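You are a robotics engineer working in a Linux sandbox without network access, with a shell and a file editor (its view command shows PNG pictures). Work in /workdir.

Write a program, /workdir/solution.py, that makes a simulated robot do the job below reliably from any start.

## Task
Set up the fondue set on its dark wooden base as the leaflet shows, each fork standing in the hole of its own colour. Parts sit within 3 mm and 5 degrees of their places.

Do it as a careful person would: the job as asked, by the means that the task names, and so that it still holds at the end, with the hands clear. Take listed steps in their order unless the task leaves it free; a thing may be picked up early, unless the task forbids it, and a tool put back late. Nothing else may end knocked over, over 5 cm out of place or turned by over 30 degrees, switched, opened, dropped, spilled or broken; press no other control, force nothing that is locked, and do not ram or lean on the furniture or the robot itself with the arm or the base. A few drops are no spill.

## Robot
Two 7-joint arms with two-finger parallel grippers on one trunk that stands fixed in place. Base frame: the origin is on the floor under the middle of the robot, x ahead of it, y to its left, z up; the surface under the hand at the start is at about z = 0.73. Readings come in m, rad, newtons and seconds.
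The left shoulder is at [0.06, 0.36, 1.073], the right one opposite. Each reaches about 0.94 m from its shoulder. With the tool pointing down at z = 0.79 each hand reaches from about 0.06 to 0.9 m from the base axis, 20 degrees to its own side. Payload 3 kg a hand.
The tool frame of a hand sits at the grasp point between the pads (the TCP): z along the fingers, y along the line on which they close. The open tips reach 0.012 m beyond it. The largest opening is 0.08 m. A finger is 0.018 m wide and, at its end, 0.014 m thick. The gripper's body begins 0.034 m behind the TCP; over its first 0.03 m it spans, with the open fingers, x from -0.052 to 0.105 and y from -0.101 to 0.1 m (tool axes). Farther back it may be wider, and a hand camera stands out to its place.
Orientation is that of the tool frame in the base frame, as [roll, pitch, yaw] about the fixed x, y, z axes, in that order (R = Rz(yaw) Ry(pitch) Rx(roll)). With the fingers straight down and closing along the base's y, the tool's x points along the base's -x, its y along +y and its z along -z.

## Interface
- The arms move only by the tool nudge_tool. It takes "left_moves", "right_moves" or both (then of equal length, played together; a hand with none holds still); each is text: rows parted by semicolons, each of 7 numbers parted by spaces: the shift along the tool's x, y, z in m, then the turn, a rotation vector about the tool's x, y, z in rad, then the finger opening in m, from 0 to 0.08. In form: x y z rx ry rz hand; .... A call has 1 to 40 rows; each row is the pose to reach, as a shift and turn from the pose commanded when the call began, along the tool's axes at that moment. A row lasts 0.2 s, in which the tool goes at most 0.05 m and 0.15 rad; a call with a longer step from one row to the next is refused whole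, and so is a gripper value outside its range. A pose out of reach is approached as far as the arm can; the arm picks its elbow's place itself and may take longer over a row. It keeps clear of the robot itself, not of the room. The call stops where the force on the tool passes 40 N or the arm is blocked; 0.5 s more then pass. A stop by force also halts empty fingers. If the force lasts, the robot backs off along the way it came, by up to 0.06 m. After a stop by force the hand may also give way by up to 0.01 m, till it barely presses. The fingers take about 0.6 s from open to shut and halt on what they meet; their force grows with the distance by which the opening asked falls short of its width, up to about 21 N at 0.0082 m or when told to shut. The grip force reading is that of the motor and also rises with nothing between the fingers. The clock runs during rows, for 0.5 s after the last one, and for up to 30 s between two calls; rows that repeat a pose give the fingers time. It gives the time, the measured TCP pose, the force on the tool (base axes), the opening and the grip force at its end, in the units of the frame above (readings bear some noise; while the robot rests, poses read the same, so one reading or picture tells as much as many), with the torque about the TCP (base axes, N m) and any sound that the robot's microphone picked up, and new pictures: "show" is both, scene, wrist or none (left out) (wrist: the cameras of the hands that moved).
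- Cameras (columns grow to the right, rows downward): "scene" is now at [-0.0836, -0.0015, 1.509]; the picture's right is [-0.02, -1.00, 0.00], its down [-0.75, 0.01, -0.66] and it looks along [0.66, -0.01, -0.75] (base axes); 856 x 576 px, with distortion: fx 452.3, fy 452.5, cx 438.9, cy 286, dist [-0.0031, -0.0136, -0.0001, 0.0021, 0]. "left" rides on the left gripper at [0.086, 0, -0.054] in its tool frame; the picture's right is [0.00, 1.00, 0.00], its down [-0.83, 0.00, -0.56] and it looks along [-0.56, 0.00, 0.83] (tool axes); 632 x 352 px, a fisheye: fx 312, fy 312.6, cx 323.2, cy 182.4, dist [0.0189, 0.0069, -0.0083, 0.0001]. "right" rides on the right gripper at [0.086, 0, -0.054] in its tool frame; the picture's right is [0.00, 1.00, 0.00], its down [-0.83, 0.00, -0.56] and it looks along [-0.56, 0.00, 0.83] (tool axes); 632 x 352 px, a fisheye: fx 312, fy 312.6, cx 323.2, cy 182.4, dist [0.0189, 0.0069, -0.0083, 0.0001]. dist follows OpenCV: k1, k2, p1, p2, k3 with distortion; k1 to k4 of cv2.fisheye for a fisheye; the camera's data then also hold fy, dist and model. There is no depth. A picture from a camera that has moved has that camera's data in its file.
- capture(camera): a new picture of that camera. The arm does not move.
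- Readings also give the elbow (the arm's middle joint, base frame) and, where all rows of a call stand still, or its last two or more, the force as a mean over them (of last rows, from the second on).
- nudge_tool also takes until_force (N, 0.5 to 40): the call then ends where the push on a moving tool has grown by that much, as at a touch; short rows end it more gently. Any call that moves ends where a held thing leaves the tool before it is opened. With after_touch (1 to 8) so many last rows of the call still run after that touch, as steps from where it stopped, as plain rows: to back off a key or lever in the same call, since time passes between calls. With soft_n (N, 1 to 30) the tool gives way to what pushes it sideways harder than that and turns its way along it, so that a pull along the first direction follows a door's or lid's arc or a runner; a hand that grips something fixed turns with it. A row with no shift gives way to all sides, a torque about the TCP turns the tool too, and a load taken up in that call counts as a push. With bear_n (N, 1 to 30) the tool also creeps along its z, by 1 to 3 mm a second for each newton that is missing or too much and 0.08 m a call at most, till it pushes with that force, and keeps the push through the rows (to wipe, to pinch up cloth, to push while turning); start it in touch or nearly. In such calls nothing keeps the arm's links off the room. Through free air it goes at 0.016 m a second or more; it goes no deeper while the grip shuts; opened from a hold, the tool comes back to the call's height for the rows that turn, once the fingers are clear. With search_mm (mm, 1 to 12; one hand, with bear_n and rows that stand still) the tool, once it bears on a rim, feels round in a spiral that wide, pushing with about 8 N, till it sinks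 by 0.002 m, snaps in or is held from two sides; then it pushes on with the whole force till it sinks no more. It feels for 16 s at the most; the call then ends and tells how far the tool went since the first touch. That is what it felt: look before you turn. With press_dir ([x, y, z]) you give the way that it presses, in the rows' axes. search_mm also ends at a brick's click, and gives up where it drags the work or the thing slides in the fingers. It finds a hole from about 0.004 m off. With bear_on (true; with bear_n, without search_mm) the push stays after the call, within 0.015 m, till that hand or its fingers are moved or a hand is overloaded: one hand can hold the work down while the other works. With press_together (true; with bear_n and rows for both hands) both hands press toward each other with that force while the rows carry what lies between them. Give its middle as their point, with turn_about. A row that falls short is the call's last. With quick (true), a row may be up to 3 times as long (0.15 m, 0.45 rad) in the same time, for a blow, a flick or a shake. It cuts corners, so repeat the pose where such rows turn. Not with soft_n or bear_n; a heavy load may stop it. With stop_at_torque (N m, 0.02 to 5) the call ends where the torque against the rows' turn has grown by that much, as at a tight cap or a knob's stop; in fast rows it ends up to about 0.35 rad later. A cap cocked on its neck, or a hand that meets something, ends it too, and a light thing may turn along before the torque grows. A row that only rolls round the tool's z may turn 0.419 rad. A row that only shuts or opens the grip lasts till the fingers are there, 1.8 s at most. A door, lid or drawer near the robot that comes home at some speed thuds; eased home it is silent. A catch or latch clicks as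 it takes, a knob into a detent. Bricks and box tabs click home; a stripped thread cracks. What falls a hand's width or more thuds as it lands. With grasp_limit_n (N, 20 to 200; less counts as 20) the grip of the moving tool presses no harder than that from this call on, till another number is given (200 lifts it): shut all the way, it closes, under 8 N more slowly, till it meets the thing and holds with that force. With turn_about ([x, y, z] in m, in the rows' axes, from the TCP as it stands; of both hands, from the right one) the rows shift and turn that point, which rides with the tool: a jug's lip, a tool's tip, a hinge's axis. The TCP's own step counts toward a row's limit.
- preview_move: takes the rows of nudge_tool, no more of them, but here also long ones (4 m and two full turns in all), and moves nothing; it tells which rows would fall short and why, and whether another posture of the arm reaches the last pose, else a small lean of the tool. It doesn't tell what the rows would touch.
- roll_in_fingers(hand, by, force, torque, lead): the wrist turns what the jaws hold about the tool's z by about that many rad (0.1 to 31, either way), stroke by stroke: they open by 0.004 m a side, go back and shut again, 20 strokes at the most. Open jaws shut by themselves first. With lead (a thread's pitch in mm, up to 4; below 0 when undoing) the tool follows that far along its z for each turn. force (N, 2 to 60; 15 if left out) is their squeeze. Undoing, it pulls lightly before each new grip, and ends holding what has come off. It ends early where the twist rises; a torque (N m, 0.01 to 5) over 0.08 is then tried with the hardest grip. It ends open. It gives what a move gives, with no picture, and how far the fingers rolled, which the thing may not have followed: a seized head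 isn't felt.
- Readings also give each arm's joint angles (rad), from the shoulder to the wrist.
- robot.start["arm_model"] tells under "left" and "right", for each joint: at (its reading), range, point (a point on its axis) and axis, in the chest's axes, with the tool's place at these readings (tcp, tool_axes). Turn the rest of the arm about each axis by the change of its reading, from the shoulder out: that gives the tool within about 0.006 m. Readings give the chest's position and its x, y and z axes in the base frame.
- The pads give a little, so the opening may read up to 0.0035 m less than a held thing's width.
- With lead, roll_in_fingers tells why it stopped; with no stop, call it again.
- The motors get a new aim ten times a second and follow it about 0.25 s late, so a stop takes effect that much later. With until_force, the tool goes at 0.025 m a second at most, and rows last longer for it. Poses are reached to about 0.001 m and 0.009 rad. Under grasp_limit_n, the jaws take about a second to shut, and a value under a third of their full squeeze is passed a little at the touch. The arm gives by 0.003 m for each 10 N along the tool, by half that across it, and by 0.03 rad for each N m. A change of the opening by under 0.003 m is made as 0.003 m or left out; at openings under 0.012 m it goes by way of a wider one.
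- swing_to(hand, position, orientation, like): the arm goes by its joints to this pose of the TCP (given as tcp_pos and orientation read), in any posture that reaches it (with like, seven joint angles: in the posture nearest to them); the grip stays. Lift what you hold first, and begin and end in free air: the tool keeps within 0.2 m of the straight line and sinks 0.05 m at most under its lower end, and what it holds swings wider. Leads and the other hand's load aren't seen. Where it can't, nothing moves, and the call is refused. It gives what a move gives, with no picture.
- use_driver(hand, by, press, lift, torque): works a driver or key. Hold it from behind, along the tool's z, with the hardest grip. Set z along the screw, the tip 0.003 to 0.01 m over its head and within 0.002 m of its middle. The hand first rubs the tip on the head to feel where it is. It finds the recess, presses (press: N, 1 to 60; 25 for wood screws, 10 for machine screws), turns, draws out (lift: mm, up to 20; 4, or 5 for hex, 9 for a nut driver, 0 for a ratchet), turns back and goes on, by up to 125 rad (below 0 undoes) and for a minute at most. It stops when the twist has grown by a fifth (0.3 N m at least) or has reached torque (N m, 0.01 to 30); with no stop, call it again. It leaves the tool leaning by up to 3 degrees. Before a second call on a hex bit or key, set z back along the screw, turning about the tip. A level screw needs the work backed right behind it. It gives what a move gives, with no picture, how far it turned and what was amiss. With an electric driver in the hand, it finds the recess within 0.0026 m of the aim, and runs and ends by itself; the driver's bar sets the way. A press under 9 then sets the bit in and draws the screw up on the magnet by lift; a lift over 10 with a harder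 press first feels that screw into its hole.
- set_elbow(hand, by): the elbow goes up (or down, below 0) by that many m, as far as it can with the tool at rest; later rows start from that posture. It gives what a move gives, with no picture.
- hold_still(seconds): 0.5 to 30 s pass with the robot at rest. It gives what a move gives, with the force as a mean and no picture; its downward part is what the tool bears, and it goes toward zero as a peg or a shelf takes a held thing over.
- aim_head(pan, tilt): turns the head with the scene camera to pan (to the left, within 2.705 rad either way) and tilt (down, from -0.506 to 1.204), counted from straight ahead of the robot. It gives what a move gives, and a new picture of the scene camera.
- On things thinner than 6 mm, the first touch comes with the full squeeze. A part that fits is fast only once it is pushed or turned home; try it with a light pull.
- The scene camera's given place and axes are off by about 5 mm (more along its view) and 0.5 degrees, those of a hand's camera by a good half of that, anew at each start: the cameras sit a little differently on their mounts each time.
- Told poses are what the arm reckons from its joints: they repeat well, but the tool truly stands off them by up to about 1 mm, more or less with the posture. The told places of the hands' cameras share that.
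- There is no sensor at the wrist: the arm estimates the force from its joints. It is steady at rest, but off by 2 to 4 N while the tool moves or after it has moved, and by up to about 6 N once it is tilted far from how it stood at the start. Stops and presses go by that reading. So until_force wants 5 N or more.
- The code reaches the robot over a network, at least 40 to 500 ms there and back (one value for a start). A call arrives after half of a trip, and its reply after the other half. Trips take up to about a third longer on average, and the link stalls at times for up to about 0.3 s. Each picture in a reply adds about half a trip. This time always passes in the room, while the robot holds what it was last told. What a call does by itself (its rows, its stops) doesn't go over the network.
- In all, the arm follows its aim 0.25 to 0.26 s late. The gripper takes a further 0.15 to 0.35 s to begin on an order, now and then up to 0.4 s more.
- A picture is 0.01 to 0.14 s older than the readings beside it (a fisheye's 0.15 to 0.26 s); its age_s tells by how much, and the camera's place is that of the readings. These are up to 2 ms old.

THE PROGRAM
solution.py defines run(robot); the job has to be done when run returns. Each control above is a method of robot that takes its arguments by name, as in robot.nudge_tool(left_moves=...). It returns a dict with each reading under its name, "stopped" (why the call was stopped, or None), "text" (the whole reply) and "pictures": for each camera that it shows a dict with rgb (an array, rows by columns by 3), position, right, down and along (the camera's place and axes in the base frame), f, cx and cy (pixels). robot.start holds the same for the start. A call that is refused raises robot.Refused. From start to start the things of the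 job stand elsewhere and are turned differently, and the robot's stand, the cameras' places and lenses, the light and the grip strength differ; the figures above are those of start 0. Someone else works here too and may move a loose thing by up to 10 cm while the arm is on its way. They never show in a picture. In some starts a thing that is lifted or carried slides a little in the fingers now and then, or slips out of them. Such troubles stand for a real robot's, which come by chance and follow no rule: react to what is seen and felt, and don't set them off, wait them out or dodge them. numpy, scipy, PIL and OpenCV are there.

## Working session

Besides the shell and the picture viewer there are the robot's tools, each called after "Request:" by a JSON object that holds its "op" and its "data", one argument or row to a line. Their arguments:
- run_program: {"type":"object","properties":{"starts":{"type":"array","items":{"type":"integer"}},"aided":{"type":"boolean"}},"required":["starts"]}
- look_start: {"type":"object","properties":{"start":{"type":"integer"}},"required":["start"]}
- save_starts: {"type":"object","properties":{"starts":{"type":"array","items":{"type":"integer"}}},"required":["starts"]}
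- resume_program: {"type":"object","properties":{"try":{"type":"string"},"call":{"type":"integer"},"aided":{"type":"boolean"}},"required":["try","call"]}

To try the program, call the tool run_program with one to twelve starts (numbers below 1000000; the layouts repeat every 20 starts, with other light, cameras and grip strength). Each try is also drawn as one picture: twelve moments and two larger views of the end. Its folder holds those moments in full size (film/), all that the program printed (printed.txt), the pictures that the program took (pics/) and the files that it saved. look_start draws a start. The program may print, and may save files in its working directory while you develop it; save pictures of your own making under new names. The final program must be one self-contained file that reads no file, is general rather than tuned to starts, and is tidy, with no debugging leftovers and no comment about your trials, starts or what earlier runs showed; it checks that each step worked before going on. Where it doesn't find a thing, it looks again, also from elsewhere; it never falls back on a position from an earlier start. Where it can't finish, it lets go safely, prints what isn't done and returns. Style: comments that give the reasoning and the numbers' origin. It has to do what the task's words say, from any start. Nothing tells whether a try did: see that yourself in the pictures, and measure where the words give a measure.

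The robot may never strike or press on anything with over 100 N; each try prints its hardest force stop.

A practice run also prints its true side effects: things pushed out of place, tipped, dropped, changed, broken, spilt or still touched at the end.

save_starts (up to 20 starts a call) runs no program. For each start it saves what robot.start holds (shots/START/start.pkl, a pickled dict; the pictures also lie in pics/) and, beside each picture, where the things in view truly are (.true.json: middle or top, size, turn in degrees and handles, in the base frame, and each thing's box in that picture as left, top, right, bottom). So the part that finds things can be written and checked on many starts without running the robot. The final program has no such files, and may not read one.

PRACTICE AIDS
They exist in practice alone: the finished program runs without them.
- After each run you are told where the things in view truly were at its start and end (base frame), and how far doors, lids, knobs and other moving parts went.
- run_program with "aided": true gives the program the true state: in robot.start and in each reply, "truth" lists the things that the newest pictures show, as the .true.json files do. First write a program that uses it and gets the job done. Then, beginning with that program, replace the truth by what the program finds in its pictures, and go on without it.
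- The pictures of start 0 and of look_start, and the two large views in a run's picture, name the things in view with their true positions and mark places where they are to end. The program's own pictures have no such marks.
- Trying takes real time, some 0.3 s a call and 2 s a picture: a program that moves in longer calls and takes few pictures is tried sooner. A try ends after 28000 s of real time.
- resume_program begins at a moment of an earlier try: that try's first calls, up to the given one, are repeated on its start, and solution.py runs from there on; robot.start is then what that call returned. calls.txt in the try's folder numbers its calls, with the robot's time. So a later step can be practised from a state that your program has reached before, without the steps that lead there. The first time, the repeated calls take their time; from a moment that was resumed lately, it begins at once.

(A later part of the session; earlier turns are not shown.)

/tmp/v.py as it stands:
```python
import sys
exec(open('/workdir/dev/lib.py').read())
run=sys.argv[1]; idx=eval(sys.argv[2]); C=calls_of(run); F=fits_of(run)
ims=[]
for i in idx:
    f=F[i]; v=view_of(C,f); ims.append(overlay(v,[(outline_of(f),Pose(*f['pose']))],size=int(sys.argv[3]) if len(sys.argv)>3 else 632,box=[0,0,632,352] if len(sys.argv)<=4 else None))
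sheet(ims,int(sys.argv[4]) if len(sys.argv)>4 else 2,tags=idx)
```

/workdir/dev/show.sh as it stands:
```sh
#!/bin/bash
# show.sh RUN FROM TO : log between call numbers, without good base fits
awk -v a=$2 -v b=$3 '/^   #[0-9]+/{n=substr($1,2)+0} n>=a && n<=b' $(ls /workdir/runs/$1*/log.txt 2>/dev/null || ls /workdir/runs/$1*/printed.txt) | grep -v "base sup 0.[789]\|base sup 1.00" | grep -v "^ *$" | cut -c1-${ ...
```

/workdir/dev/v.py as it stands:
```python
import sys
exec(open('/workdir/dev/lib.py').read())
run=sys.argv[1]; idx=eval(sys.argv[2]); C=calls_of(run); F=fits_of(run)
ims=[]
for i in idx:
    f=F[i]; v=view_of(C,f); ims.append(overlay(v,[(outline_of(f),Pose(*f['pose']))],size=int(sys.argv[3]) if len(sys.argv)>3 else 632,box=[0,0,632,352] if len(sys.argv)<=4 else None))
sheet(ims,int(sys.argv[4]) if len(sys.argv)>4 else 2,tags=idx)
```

```bash
cd /workdir && dev/show.sh 015_start0 0 146 200 | grep -v "^      fit.* base " | head -330 | cut -c1-190 | sed -n 1,250p
```

```text
SURVEY 
   calib left 0.97 [ 1.2  2.7 -1.4] [-0.0004 -0.0004 -0.0005]
   #1 t4 L rows 16 {} -> p [ 419.8  620.3 1119.6] F [-1.2 -1.1  0.2] w 80.0  
   #2 capture {'camera': 'left'}
   calib left 0.97 [ 1.2  2.7 -1.4] [-0.0004 -0.0004 -0.0005]
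   calib right 0.89 [-1.2 -1.  -4.9] [-0.0001 -0.0008 -0.0009]
   #3 t10 R rows 24 {} -> p [ 419.5 -620.2 1120. ] F [ 1.  -2.1 -0.3] w 80.0  
   #4 capture {'camera': 'right'}
   calib right 0.94 [-1.3 -1.  -4.9] [-0.0002 -0.0005 -0.001 ]
   #5 capture {'camera': 'scene'}
   find crown True 1s
      fit[0] crown sup 0.86 view 1.00 p [528.2 -71.6 729.6] d [-0. -0. -0.] tilt 1.1 yaw -0.3 FOUND marks 0.85/80 | vs truth [ 2.9 -1.6 -9.4] tilt 0.0 yaw 90.0
   find ring True 3s
      fit[1] ring sup 0.78 view 0.95 p [ 694.2 -432.9  735. ] d [ 0.  0. -0.] tilt 0.9 yaw -30.3 FOUND marks 0.77/60 | vs truth [ -0.7  -2.9 -11.5] tilt 0.0 yaw 90.0
   find collar True 1s
      fit[2] collar sup 0.88 view 0.85 p [ 537.7 -352.3  728.9] d [ 0. -0.  0.] tilt 1.3 yaw 0.0 FOUND | vs truth [  0.8  -2.6 -10.1] tilt 0.0 yaw 90.0
   find pot True 7s
      fit[3] pot sup 0.80 view 0.91 p [656.2 210.3 726.6] d [-0.  0. -0.] tilt 1.0 yaw 9.5 FOUND marks 1.00/57 | vs truth [  9.5  -1.3 -12.9] tilt 0.0 yaw -169.0
   find cup True 1s
      fit[4] cup sup 0.73 view 1.00 p [449.8  89.  728.9] d [-0. -0. -0.] tilt 4.8 yaw 0.0 FOUND | vs truth [ 1.4 -1.2 -7.1] tilt 15.0 yaw -26.0
   #6 t32 R rows 25 {'show': 'wrist'} -> p [ 635.3 -132.5  925. ] F [-0.5 -2.9 -1.1] w 80.0  
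ASSIGN_FORKS 
   #7 t37 R rows 15 {'show': 'wrist'} -> p [486.1 118.5 992.9] F [ 1.4 -3.2  0.9] w 80.0  
      fit[6] fork sup 0.87 view 0.78 p [526.   85.1 738.8] d [ 0.3  0.3 -0. ] tilt 0.3 yaw 90.0 marks 0.93/52 | vs truth [ 0.5  0.2 -0.2] tilt 0.0 yaw 90.0
      fit[7] fork sup 0.82 view 0.77 p [526.  127.5 738.9] d [ 0.3  0.7 -0. ] tilt 0.4 yaw 90.0 marks 0.84/52 | vs truth [ 0.7  0.  -0.1] tilt 0.0 yaw 90.0
      fit[8] fork sup 0.76 view 0.77 p [525.8 169.1 738.9] d [0.1 0.3 0. ] tilt 0.1 yaw 90.0 marks 0.81/52 | vs truth [ 0.7  0.1 -0.1] tilt 0.0 yaw 90.0
      fit[9] fork sup 0.91 view 0.77 p [525.3 210.1 738.8] d [-0.4 -0.7 -0.1] tilt 0.0 yaw 89.9 marks 0.96/52 | vs truth [ 0.3 -1.  -0.2] tilt 0.0 yaw 90.0
      fit[10] fork sup 0.80 view 0.77 p [525.8 252.  738.7] d [-0.  -0.8 -0.1] tilt 0.2 yaw 89.9 marks 0.85/52 | vs truth [ 0.4 -1.1 -0.3] tilt 0.0 yaw 90.0
      fit[11] fork sup 0.78 view 0.77 p [525.6 293.9 738.6] d [-0.3 -0.9 -0.2] tilt 0.3 yaw 90.0 marks 0.98/52 | vs truth [ 0.2 -1.5 -0.4] tilt 0.0 yaw 90.0
   #8 t42 R rows 14 {'show': 'wrist'} -> p [ 625.7 -114.1  936.6] F [ 0.4 -2.6 -0.8] w 80.0  
CARRY leg
   plan leg right score 1.00 merit 1.07 lean 15 grip [ 0.  0. 60.] target [ 51. -29.  12.]
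   #9 t44 R rows 3 {} -> p [ 625.6 -114.   936.7] F [ 0.5 -2.6 -0.7] w 30.2  
   #10 t47 R rows 8 {'show': 'wrist'} -> p [ 515.5 -150.   871.4] F [ 0.5 -5.5  1.1] w 30.2  
      fit[13] leg sup 0.91 view 1.00 p [ 515.9 -149.9  741.8] d [ 0.4  0.4 -0. ] tilt 0.5 yaw 90.0 | vs truth [ 0.5  0.  -0.7] tilt 0.0 yaw 90.0
   plan leg right score 0.99 merit 1.10 lean 15 grip [ 0.  0. 60.] target [ 51. -29.  12.]
   GRASP leg right score 0.99 merit 1.10 lean 15 grip [ 0.  0. 60.] target [ 51. -29.  12.]
   #11 t52 R rows 18 {'until_force': 8} -> p [ 516.2 -149.9  802.2] F [ 0.7 -2.7  1.4] w 30.2  
   #12 t54 R rows 3 {} -> p [ 516.1 -150.   802.1] F [ 0.7 -2.9  1.3] w 14.8  
   #13 t56 R rows 7 {'show': 'wrist'} -> p [ 516.1 -150.2  839.6] F [-0.6 -2.4 -1. ] w 14.8  
      fit[14] leg sup 0.76 view 0.86 p [ 516.  -149.8  779.5] d [1.  0.1 0. ] tilt 0.9 yaw 90.0 held0 tcp [ 0.1 -0.1 60.3] | vs truth [ 0.4 -0.1 -1. ] tilt 0.0 yaw 90.0
INSERT leg
   #14 t58 R rows 4 {} -> p [ 598.9 -106.3  848.8] F [-0.5 -1.6 -0.1] w 14.8  
   #15 t61 R rows 7 {} -> p [640.8 -83.6 849.5] F [ 0.8 -2.5  0. ] w 28.9  
   #16 t62 R rows 3 {} -> p [640.8 -83.6 849.5] F [ 0.9 -2.6 -0.1] w 0.0  
PRACTICE DROP
   #17 t64 R rows 3 {} -> p [640.8 -83.6 849.5] F [ 0.7 -2.4 -0.2] w 30.0  
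   #18 t67 R rows 9 {'show': 'wrist'} -> p [640.3 -83.5 919.5] F [-0.6 -2.3 -0.6] w 30.0  
      fit[15] leg sup 0.24 view 0.76 p [652.2 -95.8 738.8] d [ 11.  -12.3   0. ] tilt 0.0 yaw 104.9 loose NOSHOW | vs truth [104.2  19.2  35.3] tilt 90.0 yaw 105.0
   find leg True 5s
      fit[16] leg sup 0.78 view 1.00 p [ 505.6 -126.7  746.9] d [-0. -0.  0.] tilt 90.2 yaw 104.7 FOUND | vs truth [-0.3 -0.7 -0.2] tilt 90.0 yaw 105.0
leg: practice drop
REVIEW 
CARRY leg
   plan leg right score 0.24 merit -0.03 lean 0 SIDE grip [ 0. -6. 18.] target [ 69. 157. 291.]
   #19 t79 R rows 23 {'show': 'wrist'} -> p [ 574.1 -108.8  822.6] F [ 0.  -2.4 -1.4] w 30.0  
      fit[17] leg sup 0.93 view 1.00 p [ 505.8 -125.8  745.4] d [ 0.5  1.  -1. ] tilt 89.3 yaw 104.6 | vs truth [-0.1  0.1 -1. ] tilt 90.0 yaw 105.0
      fit[18] leg sup 0.93 view 1.00 p [ 505.8 -125.8  745.5] d [-0.3 -0.1 -0.9] tilt 89.2 yaw 104.6 loose | vs truth [-0.1  0.1 -1. ] tilt 90.0 yaw 105.0
   plan leg right score 0.22 merit -0.00 lean 1 SIDE grip [-0. -6. 18.] target [ 69. 157. 291.]
   GRASP leg right score 0.22 merit -0.00 lean 1 SIDE grip [-0. -6. 18.] target [ 69. 157. 291.]
   #20 t84 R rows 20 {'until_force': 8} -> p [ 572.5 -107.7  750.8] F [-2.3 -4.   4. ] w 30.0  
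   #21 t86 R rows 3 {} -> p [ 573.  -108.1  750.8] F [ 0.5 -3.   3. ] w 14.3  
   #22 t88 R rows 7 {'show': 'wrist'} -> p [ 572.3 -108.   787. ] F [ 0.5 -2.9 -2. ] w 14.1  
      fit[19] leg sup 0.68 view 0.59 p [ 589.1 -103.5  783.1] d [-0.1  0.3  0.4] tilt 91.0 yaw 104.5 held0 tcp [-0.  -4.1 17.4] | vs truth [-0.  -0.4 -0.7] tilt 90.0 yaw 105.0
HAND_OVER 
   #23 t94 R rows 19 {'show': 'wrist'} -> p [ 520.1  -22.5 1044.6] F [-1.  -4.7  0.3] w 14.1  
      fit[20] leg sup 0.61 view 0.59 p [ 519.6  -32.3 1029.2] d [ 0.1 -0.1  0.1] tilt 44.8 yaw 0.2 held0 tcp [-0.1 -3.9 17.4] | vs truth [ 0.5 -0.6  0.1] tilt 44.0 yaw -38.0
   #24 t96 L rows 3 {} -> p [ 420.1  619.7 1119.6] F [-1.1  0.9  0.8] w 30.0  
   #25 t103 L rows 26 {'show': 'wrist'} -> p [ 517.7   40.4 1128.9] F [ 0.7 -1.   0.2] w 30.0  
      fit[21] leg sup 0.66 view 0.88 p [ 521.   -31.4 1028.8] d [ 1.4  0.9 -0.4] tilt 44.0 yaw 0.5 loose | vs truth [ 1.4 -0.1  1.1] tilt 44.0 yaw -38.0
   #26 t105 L rows 3 {'show': 'wrist'} -> p [ 519.6   39.9 1129.7] F [1.9 0.  0.8] w 30.0  
      fit[22] leg sup 0.69 view 0.87 p [ 520.6  -32.  1028.7] d [-0.4 -0.6 -0.1] tilt 44.3 yaw 0.4 loose | vs truth [ 1.2 -0.6  0.9] tilt 44.0 yaw -38.0
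   GRASP leg left score 1.00 merit 0.96 lean 50 grip [ 0. -0. 60.] target [ 51. -29.  12.]
   #27 t111 L rows 25 {'until_force': 8} -> p [ 520.2    9.3 1071. ] F [1.  0.8 2.9] w 30.0  
   #28 t113 L rows 3 {} -> p [ 520.3    9.4 1071.1] F [0.8 1.3 2.8] w 15.0  
   #29 t115 R rows 3 {} -> p [ 520.1  -22.5 1044.5] F [-0.7 -3.8  1. ] w 30.0  
   #30 t117 R rows 8 {} -> p [ 520.5  -72.5 1094.1] F [-0.8 -4.1 -0.9] w 30.0  
   #31 t120 L rows 7 {'show': 'wrist'} -> p [ 520.1    9.1 1109. ] F [ 0.7  0.4 -0.8] w 15.0  
      fit[23] leg sup 0.55 view 0.68 p [ 521.1  -32.3 1067.4] d [ 0.4 -0.4  0.4] tilt 44.7 yaw 0.6 held0 tcp [ 0.2  0.2 59.2] | vs truth [ 1.4 -0.7  1.3] tilt 44.0 yaw -39.0
INSERT leg
   #32 t126 R rows 23 {} -> p [ 417.5 -619.8 1118.5] F [ 1.  -3.  -1.8] w 30.0  
   #33 t130 L rows 16 {'show': 'wrist'} -> p [707.2 -51.  848. ] F [ 1.6 -0.7  0. ] w 15.0  
      fit[24] leg sup 0.82 view 0.68 p [707.1 -51.  789.1] d [-0.   0.2  0. ] tilt 0.8 yaw 14.6 held0 tcp [ 0.6 -0.4 59.2] | vs truth [ 0.8 -0.5  0.6] tilt 1.0 yaw -34.0
   #34 t134 L rows 9 {'until_force': 8, 'show': 'wrist'} -> p [707.  -48.5 827.9] F [-1.4 -1.  -0.5] w 15.0  
      fit[26] leg sup 0.78 view 0.68 p [707.1 -48.3 769.2] d [ 0.2 -0.  -0. ] tilt 1.0 yaw 14.6 held0 tcp [ 0.9 -0.8 59.2] | vs truth [0.4 0.1 0.7] tilt 1.0 yaw -34.0
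   #35 t136 L rows 5 {'until_force': 8, 'show': 'wrist'} -> p [708.4 -49.7 822.4] F [ 1.1 -1.2  1.6] w 15.0  
      fit[28] leg sup 0.82 view 0.68 p [707.5 -48.7 763.6] d [ 0.1 -0.1 -0. ] tilt 0.3 yaw 14.6 held0 tcp [ 1.1 -0.9 59.2] | vs truth [0.3 0.4 0.1] tilt 2.0 yaw -34.0
   #36 t141 L rows 14 {'until_force': 6} -> p [708.2 -50.  809.6] F [ 1.9 -0.8  1.9] w 15.0 TOUCH 
   #37 t142 L rows 1 {} -> p [708.4 -50.  810.5] F [ 0.9 -1.   0.8] w 15.0  
   #38 t144 L rows 3 {} -> p [708.4 -50.1 810.7] F [ 0.9 -0.7  1.8] w 30.0  
   #39 t146 L rows 10 {'show': 'wrist'} -> p [708.3 -49.6 880.7] F [-0.1 -1.4  1. ] w 30.0  
      fit[31] leg sup 0.95 view 0.83 p [706.8 -48.7 751.6] d [-0.5  0.3 -0.6] tilt 0.5 yaw 15.2 | vs truth [ 0.5 -0.5  1.1] tilt 0.0 yaw -34.0
   => leg off [ 0.5  0.8 -0.6] tilt 0.5 yaw -75.0 misfit 0.36
CARRY leg
   plan leg right score 1.00 merit 1.05 lean 15 grip [ 0.  0. 60.] target [-51. -30.  12.]
   #40 t154 L rows 31 {} -> p [ 419.3  618.8 1122. ] F [-0.3  0.9  0.9] w 30.0  
   #41 t160 R rows 23 {'show': 'wrist'} -> p [ 515.2 -195.3  872.5] F [-0.6 -4.7  1.4] w 30.0  
      fit[32] leg sup 0.89 view 1.00 p [ 515.7 -194.3  742.9] d [-0.5  1.4 -0.2] tilt 0.7 yaw 90.2 | vs truth [0.3 0.4 0.4] tilt 0.0 yaw 90.0
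   plan leg right score 0.98 merit 1.09 lean 14 grip [-0.  0. 60.] target [-51. -30.  12.]
   GRASP leg right score 0.98 merit 1.09 lean 14 grip [-0.  0. 60.] target [-51. -30.  12.]
   #42 t165 R rows 18 {'until_force': 8} -> p [ 515.4 -194.6  803.6] F [ 1.1 -4.1  2.6] w 30.0  
   #43 t167 R rows 3 {} -> p [ 515.4 -194.8  803.7] F [ 1.3 -4.3  2.6] w 15.0  
   #44 t169 R rows 7 {'show': 'wrist'} -> p [ 515.4 -195.1  840.9] F [-0.7 -3.1 -0.6] w 15.0  
      fit[33] leg sup 0.81 view 0.86 p [ 515.3 -194.9  779.8] d [ 0.4 -0.4  0. ] tilt 0.7 yaw 90.2 held0 tcp [ 0.1  0.  60.8] | vs truth [-0.2 -0.1  0.3] tilt 0.0 yaw 90.0
INSERT leg
   #45 t171 R rows 2 {} -> p [ 554.2 -186.4  846.2] F [-1.  -4.   0.3] w 15.0  
   #46 t173 R rows 6 {} -> p [ 596.8 -176.6  851.4] F [-0.6 -3.1 -0.3] w 29.1  
   #47 t175 R rows 3 {} -> p [ 596.9 -176.5  851.4] F [-0.6 -2.9 -0.2] w 0.0  
PRACTICE DROP
   #48 t177 R rows 3 {} -> p [ 596.9 -176.5  851.4] F [-0.6 -3.1  0. ] w 30.0  
   #49 t180 R rows 9 {'show': 'wrist'} -> p [ 596.8 -176.7  921.2] F [-0.5 -2.   0.4] w 30.0  
      fit[34] leg sup 0.20 view 1.00 p [ 581.1 -159.7  740.1] d [-16.1  17.    0. ] tilt 0.1 yaw 86.8 loose NOSHOW | vs truth [18.  24.4  1.6] tilt 0.0 yaw 88.0
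   find leg True 5s
      fit[35] leg sup 0.94 view 1.00 p [ 563.1 -184.1  740.1] d [ 0.  0. -0.] tilt 0.2 yaw -0.0 FOUND | vs truth [ 0.  -0.2  1.6] tilt 0.0 yaw 88.0
leg: practice drop
REVIEW 
CARRY leg
   plan leg right score 1.00 merit 1.17 lean 7 grip [-0. -0. 60.] target [-51. -30.  12.]
   #50 t187 R rows 6 {'show': 'wrist'} -> p [ 563.7 -184.   870.5] F [ 1.5 -2.6 -0.1] w 30.0  
      fit[36] leg sup 0.78 view 1.00 p [ 563.2 -183.9  740. ] d [ 0.   0.3 -0. ] tilt 0.2 yaw -0.0 loose | vs truth [0.  0.1 1.5] tilt 0.0 yaw 88.0
   plan leg right score 1.00 merit 1.19 lean 7 grip [ 0. -0. 60.] target [-51. -30.  12.]
   GRASP leg right score 1.00 merit 1.19 lean 7 grip [ 0. -0. 60.] target [-51. -30.  12.]
   #51 t192 R rows 18 {'until_force': 8} -> p [ 563.8 -184.4  799.5] F [ 0.6 -4.2  0.7] w 30.0  
   #52 t194 R rows 3 {} -> p [ 563.8 -184.4  800. ] F [ 0.  -4.4  0.7] w 15.0  
   #53 t196 R rows 7 {'show': 'wrist'} -> p [ 563.5 -184.6  838. ] F [ 2.2 -2.8 -3.2] w 15.0  
      fit[37] leg sup 0.78 view 0.84 p [ 562.5 -185.1  778. ] d [ 0.6 -0.9  0. ] tilt 1.4 yaw 0.2 held0 tcp [ 1.3  0.6 59.9] | vs truth [-0.6 -0.3  1.5] tilt 0.0 yaw 88.0
INSERT leg
   #54 t199 R rows 9 {'show': 'wrist'} -> p [ 710.1 -149.3  850.4] F [-1.5 -2.6 -0.8] w 15.0  
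      fit[38] leg sup 0.79 view 0.84 p [ 708.2 -150.4  790.2] d [-0.1 -0.1  0. ] tilt 0.2 yaw 15.5 held0 tcp [ 1.3  0.6 59.9] | vs truth [-0.8 -1.6  0.7] tilt 1.0 yaw 103.0
   #55 t203 R rows 10 {'until_force': 8, 'show': 'wrist'} -> p [ 708.6 -150.9  827. ] F [-2.  -2.2 -1. ] w 15.0  
      fit[40] leg sup 0.77 view 0.84 p [ 706.8 -151.8  767.4] d [ 0.1  0.1 -0. ] tilt 0.3 yaw 15.5 held0 tcp [ 1.3  0.6 59.9] | vs truth [-0.2 -1.   0.9] tilt 1.0 yaw 103.0
   #56 t206 R rows 4 {'until_force': 8, 'show': 'wrist'} -> p [ 708.5 -150.5  822.5] F [-1.5 -2.8 -1.6] w 15.0  
      fit[42] leg sup 0.76 view 0.84 p [ 706.6 -151.2  762.5] d [-0.  -0.1  0. ] tilt 0.2 yaw 15.5 held0 tcp [ 1.3  0.6 59.9] | vs truth [-0.4 -1.3  1. ] tilt 1.0 yaw 103.0
   #57 t209 R rows 14 {'until_force': 6} -> p [ 708.9 -151.   811.3] F [-0.6 -2.4  0.5] w 15.0 TOUCH 
   #58 t210 R rows 1 {} -> p [ 708.8 -151.   811.9] F [-0.7 -2.8 -0.6] w 15.0  
   #59 t212 R rows 3 {} -> p [ 708.8 -151.   812. ] F [-0.7 -2.8  0.4] w 30.0  
   #60 t215 R rows 10 {'show': 'wrist'} -> p [ 708.3 -150.2  882.6] F [-0.2 -2.2 -1.1] w 30.0  
      fit[45] leg sup 0.94 view 1.00 p [ 707.4 -151.6  750.4] d [ 0.5 -0.3 -0.1] tilt 0.8 yaw 14.9 | vs truth [-0.1 -0.9 -0.1] tilt 0.0 yaw 103.0
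   => leg off [-0.6  0.  -0.1] tilt 0.7 yaw -75.0 misfit 0.2
CARRY leg
   plan leg right score 1.00 merit 1.16 lean 7 grip [ 0.  0. 60.] target [-0. 59. 12.]
   #61 t219 R rows 11 {'show': 'wrist'} -> p [ 516.  -239.6  872.1] F [ 1.3 -3.8 -1.8] w 30.0  
      fit[46] leg sup 0.91 view 1.00 p [ 516.  -239.9  741.6] d [0.7 0.1 0.3] tilt 0.3 yaw 89.9 | vs truth [ 0.7  0.1 -0.9] tilt 0.0 yaw 90.0
   plan leg right score 1.00 merit 1.20 lean 7 grip [ 0.  0. 60.] target [-0. 59. 12.]
   GRASP leg right score 1.00 merit 1.20 lean 7 grip [ 0.  0. 60.] target [-0. 59. 12.]
   #62 t224 R rows 18 {'until_force': 8} -> p [ 515.8 -239.5  801.4] F [ 1.1 -3.   0.6] w 30.0  
   #63 t226 R rows 3 {} -> p [ 515.7 -239.6  801.5] F [ 1.2 -3.2  0.9] w 14.8  
   #64 t228 R rows 7 {'show': 'wrist'} -> p [ 515.9 -239.4  839.2] F [ 1.6 -3.1 -1. ] w 14.8  
      fit[47] leg sup 0.78 view 0.74 p [ 515.9 -239.1  779.2] d [0.6 0.6 0. ] tilt 0.3 yaw 89.9 held0 tcp [-0.   0.7 59.9] | vs truth [ 0.8 -0.3 -0.3] tilt 0.0 yaw 90.0
INSERT leg
   #65 t230 R rows 5 {} -> p [ 589.1 -140.6  848.5] F [-1.2 -3.4 -2. ] w 14.8  
   #66 t232 R rows 7 {} -> p [617.9 -99.9 848.2] F [ 0.8 -3.3 -0.9] w 28.9  
   #67 t234 R rows 3 {} -> p [617.9 -99.9 848.2] F [ 0.7 -3.2 -0.8] w 0.0  
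PRACTICE DROP
   #68 t236 R rows 3 {} -> p [617.9 -99.9 848.2] F [ 0.8 -3.4 -0.8] w 30.0  
   #69 t239 R rows 9 {'show': 'wrist'} -> p [ 617.7 -100.   918.7] F [ 0.1 -2.4 -1.2] w 30.0  
      fit[49] leg sup 0.11 view 1.00 p [ 623.9 -100.3  751. ] d [ 5.5 -0.5  0.3] tilt 1.2 yaw 97.4 NOSHOW | vs truth [31.8 33.4  6.5] tilt 0.0 yaw 96.0
   find leg True 4s
      fit[50] leg sup 0.96 view 0.31 p [ 718.6 -152.4  738.6] d [-0. -0. -0.] tilt 0.1 yaw 0.0 FOUND | vs truth [ 11.6  -1.3 -11.9] tilt 0.0 yaw 103.0
leg: practice drop
REVIEW 
CARRY leg
   plan leg right score 0.12 merit 0.04 lean 22 grip [ 0.  0. 60.] target [ 0. 59. 12.]
   plan leg right score 0.12 merit 0.04 lean 22 grip [ 0.  0. 60.] target [ 0. 59. 12.]
   plan leg right score 0.12 merit 0.04 lean 22 grip [ 0.  0. 60.] target [ 0. 59. 12.]
   plan leg right score 0.12 merit 0.04 lean 22 grip [ 0.  0. 60.] target [ 0. 59. 12.]
   #70 t248 R rows 8 {'show': 'wrist'} -> p [ 720.  -152.5  868.7] F [ 0.7 -2.7  0.4] w 30.0  
      fit[51] leg sup 0.81 view 0.54 p [ 706.7 -152.2  738.6] d [-11.9   0.2  -0. ] tilt 0.1 yaw 0.0 loose | vs truth [ -0.3  -1.1 -11.9] tilt 0.0 yaw 103.0
   plan leg right score 0.20 merit -0.02 lean 37 grip [ 0. -0. 60.] target [ 0. 59. 12.]
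   #71 t251 R rows 7 {'show': 'wrist'} -> p [ 707.7 -151.7  868.6] F [-0.5 -5.2  0.6] w 30.0  
      fit[52] leg sup 1.00 view 0.31 p [ 708.2 -152.8  738.7] d [ 1.5 -0.6  0.1] tilt 0.2 yaw -0.0 loose | vs truth [  1.3  -1.6 -11.8] tilt 0.0 yaw 103.0
   plan leg right score 0.19 merit 0.04 lean 30 grip [ 0. -0. 60.] target [ 0. 59. 12.]
   GRASP leg right score 0.19 merit 0.04 lean 30 grip [ 0. -0. 60.] target [ 0. 59. 12.]
   #72 t258 R rows 27 {'until_force': 8} -> p [ 708.3 -152.4  799.2] F [ 1.9 -4.6  2.1] w 30.0  
   #73 t259 R rows 3 {} -> p [ 708.5 -152.4  799.2] F [ 2.  -4.7  1.7] w 14.8  
   #74 t262 R rows 7 {'show': 'wrist'} -> p [ 708.1 -151.9  836.7] F [ 0.3 -4.3 -0.9] w 14.8  
      fit[53] leg sup 0.52 view 1.00 p [ 710.6 -153.7  776.9] d [ 3.7 -1.2  0.6] tilt 8.4 yaw 0.0 held0 tcp [ 4.8 -1.8 59.8] | vs truth [ -2.3  -0.2 -12.1] tilt 0.0 yaw 103.0
INSERT leg
   #75 t266 R rows 13 {'show': 'wrist'} -> p [624.2 -99.  848.5] F [ 0.1 -3.6  1.1] w 14.8  
      fit[54] leg sup 0.69 view 1.00 p [624.6 -99.4 751.4] d [  6.    0.6 -37. ] tilt 7.5 yaw 29.9 held6 tcp [10.7 -4.4 96.1] | vs truth [26.  34.1  6.5] tilt 0.0 yaw 96.0
   #76 t270 R rows 12 {'until_force': 8, 'show': 'wrist'} -> p [631.1 -98.7 863.2] F [ 2.7 -3.4 -0.2] w 14.8  
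      fit[56] leg sup 0.76 view 1.00 p [ 619.7 -100.6  766.7] d [ 0.9  0.  -0.1] tilt 0.7 yaw 30.1 held0 tcp [11.1 -4.5 96.1] | vs truth [26.1 33.5 22.2] tilt 0.0 yaw 96.0
   #77 t272 R rows 4 {'until_force': 8, 'show': 'wrist'} -> p [631.1 -99.1 858.6] F [ 2.1 -3.7  0.4] w 14.8  
      fit[58] leg sup 0.75 view 1.00 p [ 619.  -101.4  762.2] d [ 0.5 -0.4 -0. ] tilt 0.6 yaw 30.0 held0 tcp [11.1 -4.5 96.1] | vs truth [25.7 32.9 17.7] tilt 0.0 yaw 96.0
   #78 t274 R rows 4 {'until_force': 8, 'show': 'wrist'} -> p [630.2 -99.2 858.4] F [ 1.5 -3.2 -0.4] w 14.8  
      fit[60] leg sup 0.40 view 1.00 p [ 618.6 -101.3  762. ] d [ 0.  -0.1  0. ] tilt 0.7 yaw 30.0 held0 tcp [11.1 -4.5 96.1] NOSHOW | vs truth [25.2 33.  17.5] tilt 0.0 yaw 96.0
   #79 t278 R rows 14 {'until_force': 6} -> p [630.1 -98.8 838.5] F [ 2.5 -3.9  1. ] w 14.8  
   #80 t280 R rows 6 {} -> p [628.8 -98.  868.1] F [ 0.7 -3.6 -0.8] w 14.8  
PUT_BACK 
INSERT leg
   #81 t286 R rows 40 {'until_force': 6} -> p [629.3 -98.  805.1] F [ 1.2 -2.   1.7] w 14.8 TOUCH 
   #82 t287 R rows 3 {} -> p [629.4 -98.  805.6] F [ 1.7 -1.8  3.3] w 29.8  
   #83 t290 R rows 9 {'show': 'wrist'} -> p [629.6 -98.3 875.1] F [ 0.9 -3.5  1.6] w 29.8  
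      fit[63] leg sup 0.39 view 1.00 p [619.3 -98.3 750.4] d [1.2 2.3 0. ] tilt 0.2 yaw 29.9 NOSHOW | vs truth [26.1 35.7  5.9] tilt 0.0 yaw 96.0
   find leg True 5s
      fit[64] leg sup 0.79 view 0.62 p [619.4 -99.4 766.2] d [ 0. -0.  0.] tilt 90.1 yaw 90.1 FOUND | vs truth [ 0.9 -1.3  2.1] tilt 102.0 yaw 82.0
leg: the right arm has no way there within its reach
REVIEW 
CARRY leg
   plan leg right score 0.63 merit 0.52 lean 0 SIDE grip [ 0.  6. 18.] target [ 70. 157. 291.]
   #84 t298 R rows 9 {'show': 'wrist'} -> p [638.7 -99.4 842.4] F [ 0.  -2.9  1.5] w 29.8  
      fit[66] leg sup 0.50 view 1.00 p [621.4 -98.5 766.9] d [1.9 0.4 0.2] tilt 90.2 yaw 89.7 | vs truth [ 2.9 -0.7  2.8] tilt 102.0 yaw 82.0
      fit[67] leg sup 0.49 view 1.00 p [621.6 -98.5 766.6] d [-0.1 -0.   0.2] tilt 90.2 yaw 89.7 loose | vs truth [ 3.1 -0.7  2.4] tilt 102.0 yaw 82.0
   plan leg right score 0.56 merit 0.47 lean 0 SIDE grip [ 0.  6. 18.] target [ 69. 157. 290.]
   GRASP leg right score 0.56 merit 0.47 lean 0 SIDE grip [ 0.  6. 18.] target [ 69. 157. 290.]
   #85 t304 R rows 19 {'until_force': 8} -> p [640.2 -98.4 770.6] F [-0.1 -3.1  4.7] w 29.8  
   #86 t306 R rows 3 {} -> p [640.6 -99.2 770.6] F [-0.5 -3.6  4.4] w 14.4  
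   #87 t308 R rows 7 {'show': 'wrist'} -> p [639.8 -98.5 806.2] F [ 0.7 -2.8 -1.7] w 14.4  
      fit[68] leg sup 0.45 view 0.49 p [620.1 -97.7 803.8] d [-0.   0.1  1.7] tilt 90.4 yaw 89.9 held0 tcp [-0.7  2.5 19. ] | vs truth [2.6 0.2 4.5] tilt 102.0 yaw 82.0
HAND_OVER 
   #88 t313 R rows 17 {'show': 'wrist'} -> p [ 521.9  -18.9 1044.8] F [ 0.  -2.3 -1.5] w 14.4  
      fit[69] leg sup 0.40 view 0.74 p [ 520.6  -31.2 1030. ] d [ 0.4 -0.5  0.4] tilt 45.8 yaw 179.8 held0 tcp [-0.7  2.5 19. ] NOSHOW | vs truth [-0.4 -3.   5.4] tilt 57.0 yaw -160.0
   #89 t320 L rows 26 {'show': 'wrist'} -> p [ 520.5   41.8 1129.1] F [0.8 1.  1.3] w 30.0  
      fit[70] leg sup 0.59 view 0.93 p [ 521.1  -31.  1035.4] d [ 0.9 -0.3  5.9] tilt 54.1 yaw 180.0 loose | vs truth [-0.1  1.2  5.9] tilt 57.0 yaw -160.0
   #90 t323 L rows 11 {'show': 'wrist'} -> p [ 521.1   52.8 1122.2] F [3.6 0.5 2.9] w 30.0  
      fit[71] leg sup 0.78 view 0.81 p [ 521.8  -32.6 1032.1] d [ 0.7 -1.7 -3.4] tilt 56.4 yaw -179.6 loose | vs truth [-0.1  0.6  1.1] tilt 57.0 yaw -160.0
   GRASP leg left score 1.00 merit 0.98 lean 56 grip [-0. -0. 60.] target [-0. 59. 12.]
   #91 t329 L rows 20 {'until_force': 8} -> p [ 520.6   16.6 1065.1] F [ 3.4 -0.6  0.8] w 30.0  
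   #92 t331 L rows 3 {} -> p [ 520.5   16.8 1065.1] F [ 2.2 -0.1 -0.2] w 15.0  
   #93 t332 R rows 3 {} -> p [ 522.1  -19.  1044.8] F [-0.9 -2.   0. ] w 30.4  
   #94 t335 R rows 7 {} -> p [ 521.5  -68.1 1094. ] F [ 2.6 -2.2 -1.5] w 30.4  
   #95 t337 L rows 7 {'show': 'wrist'} -> p [ 520.1   16.9 1103.1] F [ 3.8  0.7 -1. ] w 15.0  
      fit[72] leg sup 0.87 view 0.76 p [ 521.4  -32.  1070. ] d [-0.3 -0.   0. ] tilt 56.0 yaw -179.3 held0 tcp [-0.8 -0.3 59.5] | vs truth [-0.9  1.1  1.3] tilt 56.0 yaw -160.0
INSERT leg
   #96 t343 R rows 23 {} -> p [ 423.2 -621.3 1117.2] F [ 1.4 -2.8  0.7] w 30.4  
   #97 t347 L rows 15 {'show': 'wrist'} -> p [ 618.8 -101.3  848.4] F [ 0.3 -0.4 -0.2] w 15.0  
      fit[73] leg sup 0.77 view 0.76 p [ 618.4 -100.9  789.5] d [-0.  -0.1 -0. ] tilt 0.4 yaw 135.1 held0 tcp [-0.9 -0.2 59.5] | vs truth [-0.7  0.4  2. ] tilt 2.0 yaw 170.0
   #98 t351 L rows 9 {'until_force': 8, 'show': 'wrist'} -> p [ 618.9 -100.9  828.7] F [-1.1  2.1  2.1] w 15.0  
      fit[75] leg sup 0.79 view 0.76 p [ 618.8 -100.4  769.5] d [ 0.1  0.  -0. ] tilt 0.4 yaw 135.1 held0 tcp [-0.9 -0.3 59.5] | vs truth [-0.5  0.8  2. ] tilt 2.0 yaw 169.0
   #99 t353 L rows 4 {'until_force': 8, 'show': 'wrist'} -> p [ 618.9 -100.9  823.5] F [-0.7 -0.3  0.2] w 15.0  
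      fit[77] leg sup 0.75 view 0.76 p [ 618.4 -100.4  764.3] d [-0.1 -0.1  0. ] tilt 0.5 yaw 135.1 held0 tcp [-0.9 -0.2 59.5] | vs truth [-0.7  0.9  1.8] tilt 2.0 yaw 169.0
   #100 t357 L rows 14 {'until_force': 6} -> p [ 619.4 -100.2  811.8] F [2.  0.1 1.5] w 15.0 TOUCH 
   #101 t358 L rows 1 {} -> p [ 619.3 -100.1  812.3] F [ 0.4 -0.1  0.1] w 15.0  
   #102 t360 L rows 3 {} -> p [ 619.3 -100.3  812.4] F [ 0.3 -0.1  1.1] w 30.0  
   #103 t363 L rows 10 {'show': 'wrist'} -> p [619.3 -99.9 883.1] F [ 1.  -0.2  1.3] w 30.0  
      fit[80] leg sup 0.80 view 0.83 p [619.1 -99.7 751.4] d [ 0.4  0.1 -0.4] tilt 0.4 yaw 135.1 | vs truth [ 0.8 -0.6  0.9] tilt 0.0 yaw 169.0
   => leg off [ 0.2 -0.2 -0.4] tilt 0.4 yaw 45.0 misfit 0.16
CARRY fork
   plan fork right score 0.62 merit 0.75 lean 0 grip [  0.   0. 175.] target [-127.  -50.   10.]
   #104 t365 R rows 3 {} -> p [ 423.7 -621.4 1117.7] F [ 1.3 -3.1 -0.1] w 18.4  
   #105 t372 L rows 32 {} -> p [ 421.1  619.6 1121.3] F [0.4 0.5 2.2] w 30.0  
   #106 t381 R rows 38 {'show': 'wrist'} -> p [523.6 252.2 985.5] F [ 0.1 -3.1 -1.3] w 18.4  
      fit[81] fork sup 0.84 view 0.77 p [526.  253.9 739.9] d [1.2 0.9 0. ] tilt 0.0 yaw 90.1 marks 0.86/52 | vs truth [1.  0.9 0.9] tilt 0.0 yaw 90.0
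   plan fork right score 0.33 merit 0.46 lean 0 grip [ -0.   0. 175.] target [-127.  -50.   10.]
   GRASP fork right score 0.33 merit 0.46 lean 0 grip [ -0.   0. 175.] target [-127.  -50.   10.]
   #107 t386 R rows 19 {'until_force': 8} -> p [526.7 253.9 914.6] F [-0.7 -1.4  0.1] w 18.4  
   #108 t388 R rows 3 {} -> p [526.6 253.9 914.9] F [-0.5 -1.2  0.2] w 8.0  
   #109 t391 R rows 11 {'show': 'wrist'} -> p [527.  253.8 980. ] F [ 1.5 -3.5 -1.9] w 8.0  
      fit[82] fork sup 0.87 view 1.00 p [526.5 253.9 805. ] d [0.8 0.1 0. ] tilt 0.0 yaw 89.8 held0 tcp [  0.    0.5 175. ] marks 0.97/52 | vs truth [1.6 0.9 1. ] tilt 0.0 yaw 90.0
INSERT fork
```

View /workdir/runs/015_start0/film.png

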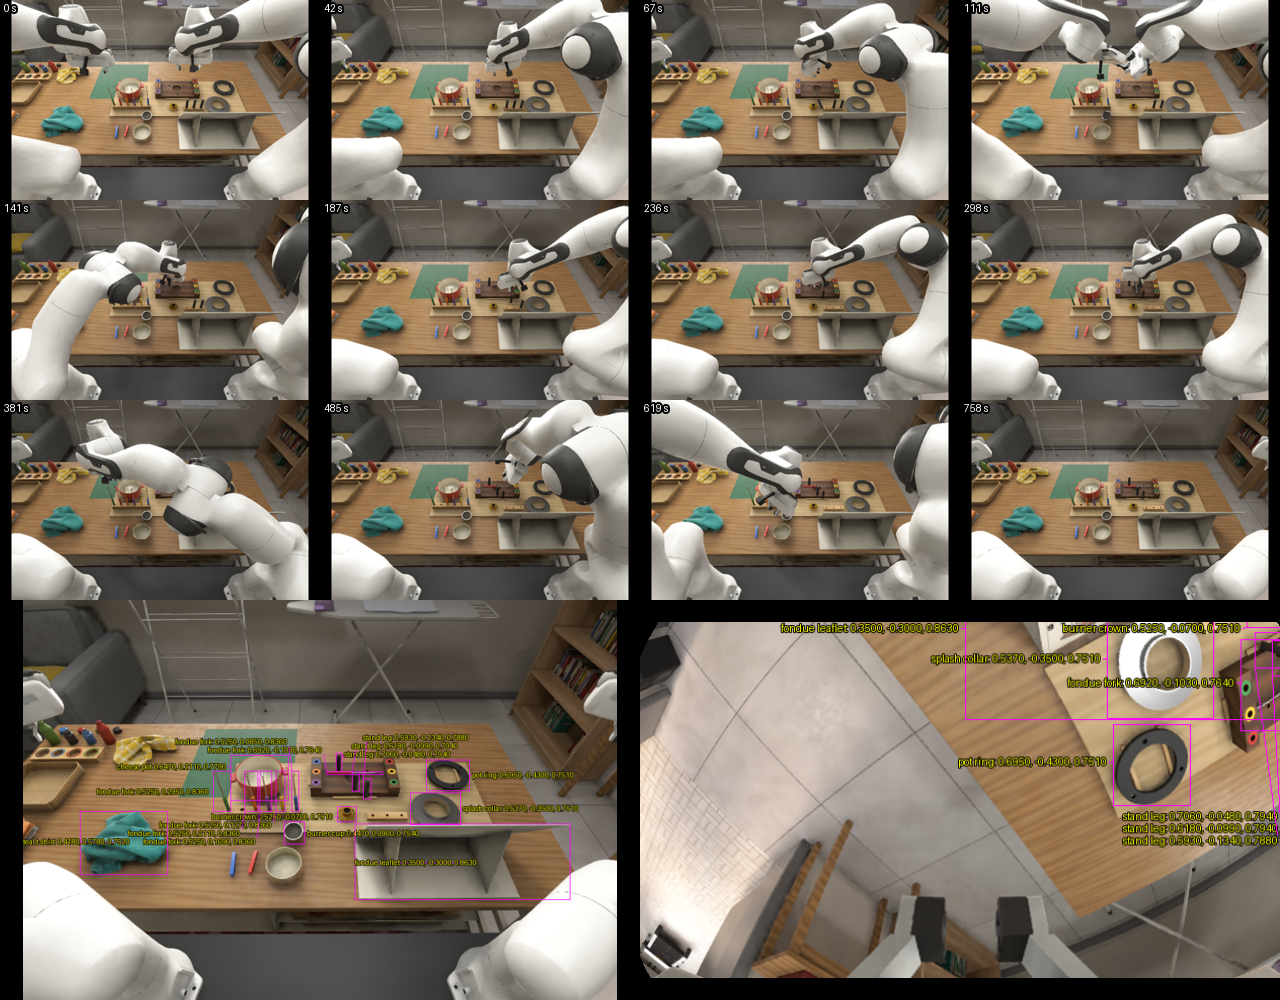

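```bash
cd /workdir && dev/show.sh 015_start0 110 146 200 | grep -v "^      fit.* base " | cut -c1-190 | head -70; python dev/v.py 015_start0 "[50,52,53,54,56,60,64,66,70,71,84,85]" 310 4
```

```text
   #110 t395 R rows 13 {} -> p [ 694.    29.8 1022.8] F [-0.6 -2.2 -1.1] w 8.0  
   #111 t397 R rows 6 {} -> p [ 698.4  -10.1 1038.5] F [-0.5 -2.9 -0.9] w 22.0  
   #112 t399 R rows 3 {} -> p [ 698.4  -10.1 1038.5] F [-0.4 -3.  -1. ] w 0.0  
PRACTICE DROP
   #113 t401 R rows 3 {} -> p [ 698.4  -10.1 1038.5] F [-0.5 -3.  -1.1] w 18.1  
   #114 t404 R rows 10 {'show': 'wrist'} -> p [ 698.5  -10.6 1108.1] F [ 0.3 -3.7 -1.1] w 18.1  
      fit[83] fork sup 0.51 view 0.80 p [690.3   3.9 739.8] d [-8.7 14.5 -0. ] tilt 0.2 yaw 120.3 loose marks 0.79/52 NOSHOW | vs truth [ -1.7 106.6  72.8] tilt 90.0 yaw -179.0
   find fork True 16s
      fit[84] fork sup 0.97 view 1.00 p [693.6  -6.5 765.1] d [-0.  0. -0.] tilt 90.5 yaw 89.8 FOUND marks 1.00/52 | vs truth [ 1.2 -0.5  0.3] tilt 90.0 yaw -179.0
fork: practice drop
REVIEW 
CARRY fork
   plan fork left score -5.39 merit -9.00 lean 45 grip [  0.  -0. 175.] target [-127.  -50.   10.]
   plan fork left score -5.39 merit -9.00 lean 45 grip [  0.  -0. 175.] target [-127.  -50.   10.]
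   plan fork left score -5.39 merit -9.00 lean 45 grip [  0.  -0. 175.] target [-127.  -50.   10.]
   plan fork left score -5.39 merit -9.00 lean 45 grip [  0.  -0. 175.] target [-127.  -50.   10.]
fork: no grip on the fork has room and reach
REVIEW 
CARRY fork
SEEK fork
   #115 t426 R rows 12 {'show': 'wrist'} -> p [ 622.7 -144.9  959.1] F [-0.2 -2.1 -2.9] w 18.1  
   find fork True 11s
      fit[85] fork sup 0.82 view 1.00 p [695.6  -4.6 763. ] d [ 0.  0. -0.] tilt 86.1 yaw 117.7 FOUND marks 1.00/52 | vs truth [-0.4  1.7  5.6] tilt 90.0 yaw -179.0
   #116 t440 R rows 9 {'show': 'wrist'} -> p [ 678.5 -153.9  922.1] F [-1.6 -1.1 -1.6] w 18.1  
      fit[86] fork sup 0.00 view 0.00 p [700.9  29.6 734.4] d [0. 0. 0.] tilt 162.9 yaw 26.6 marks 0.00/0 NOSHOW | vs truth [  21.7  107.1 -122.3] tilt 90.0 yaw -179.0
   find fork False 6s
   #117 t453 R rows 23 {} -> p [ 419.3 -618.  1120.4] F [-0.2 -1.6  1.1] w 18.1  
   #118 capture {'camera': 'scene'}
   find fork False 13s
   #119 t472 R rows 26 {'show': 'wrist'} -> p [ 711.2 -123.1  972.5] F [ 0.8 -4.2  1. ] w 18.1  
   find fork False 9s
   #120 t485 R rows 9 {'show': 'wrist'} -> p [ 579.  -125.2  949.3] F [-0.1 -4.1 -0.2] w 18.1  
   find fork True 10s
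      fit[87] fork sup 0.48 view 0.62 p [ 726.5 -202.8  785.9] d [-0.  0. -0.] tilt 99.0 yaw -57.6 FOUND marks 0.43/35 NOSHOW | vs truth [ -61.2 -103.8    6.6] tilt 90.0 yaw -179.0
   #121 t501 R rows 22 {'show': 'wrist'} -> p [ 578.6 -221.3  922.8] F [ 0.2 -3.3 -1.7] w 18.1  
      fit[88] fork sup 0.39 view 1.00 p [ 671.1 -228.8  794.1] d [-39.9 -22.8  -7.1] tilt 95.7 yaw -116.7 marks 0.55/52 NOSHOW | vs truth [-109.3  -87.2   20.5] tilt 90.0 yaw -179.0
   find fork False 9s
   #122 t514 R rows 15 {'show': 'wrist'} -> p [737.1  -7.3 906.4] F [-0.8 -2.9 -0.9] w 18.1  
   find fork False 7s
   #123 t528 R rows 27 {'show': 'wrist'} -> p [ 600.7 -362.6  948.7] F [ 1.7 -4.1  0.1] w 18.1  
   find fork False 9s
   #124 t542 R rows 15 {} -> p [ 420.4 -620.  1120.4] F [-0.1 -3.7  0. ] w 18.1  
   #125 t547 L rows 24 {'show': 'wrist'} -> p [600.9 143.1 947. ] F [1.1 1.3 0.9] w 30.0  
   find fork False 8s
   #126 t561 L rows 22 {} -> p [ 419.6  619.2 1120.9] F [ 1.  -0.1  2.3] w 30.0  
   #127 t567 R rows 23 {'show': 'wrist'} -> p [ 821.3 -375.4  946.2] F [-0.3 -2.8 -1.2] w 18.1  
   find fork False 9s
   #128 t581 R rows 21 {} -> p [ 419.3 -620.5 1118.8] F [ 0.6 -2.6 -1.3] w 18.1  
   #129 t587 L rows 22 {} -> p [751.8 206.8 977.4] F [-0.8 -1.4  2.1] w 30.0  
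   #130 t589 L rows 6 {'show': 'wrist'} -> p [810.5 133.9 949.9] F [-1.9 -0.4  2.8] w 30.0  
   find fork False 10s
   #131 t605 L rows 24 {'show': 'wrist'} -> p [327.3 -17.1 931.8] F [ 0.6 -0.3 -1.7] w 30.0  
   find fork False 11s
   #132 t619 L rows 10 {'show': 'wrist'} -> p [344.7 131.  949.4] F [-0.7 -0.5  1.6] w 30.0  
   find fork False 8s
   #133 t633 L rows 22 {} -> p [ 420.4  619.8 1120.1] F [1.6 1.2 2.2] w 30.0  
   #134 t637 R rows 13 {'show': 'wrist'} -> p [ 601.1 -612.6  947.6] F [ 0.7 -4.1  0.3] w 18.1  
   find fork False 8s
   #135 t651 R rows 22 {'show': 'wrist'} -> p [ 822.7 -574.8  950.5] F [-0.6 -1.5  0.2] w 18.1  
   find fork False 7s
   #136 t664 R rows 21 {} -> p [ 420.5 -620.  1119.2] F [ 0.3 -1.4 -1.5] w 18.1  
   #137 t668 L rows 16 {'show': 'wrist'} -> p [603.  400.8 949.2] F [1.4 3.1 1.6] w 30.0  
   find fork True 11s
      fit[89] fork sup 0.77 view 0.67 p [897.4 -16.2 578. ] d [-0. -0.  0.] tilt 139.9 yaw 67.0 FOUND marks 0.94/36 | vs truth [ 262.2   61.  -260.2] tilt 90.0 yaw -179.0
   #138 t683 L rows 18 {'show': 'wrist'} -> p [819.4 424.2 948.2] F [2.8 2.3 2.2] w 30.0  
   find fork False 8s
   #139 t696 L rows 20 {} -> p [ 418.8  618.8 1118.7] F [3.1 0.6 0.2] w 30.0  
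   #140 t699 R rows 10 {'show': 'wrist'} -> p [ 346.4 -618.   948.8] F [ 3.  -2.  -0.3] w 18.1  
   find fork False 5s
   #141 t707 R rows 8 {} -> p [ 421.7 -619.7 1120. ] F [-0.8 -0.6 -2.5] w 18.1  
```

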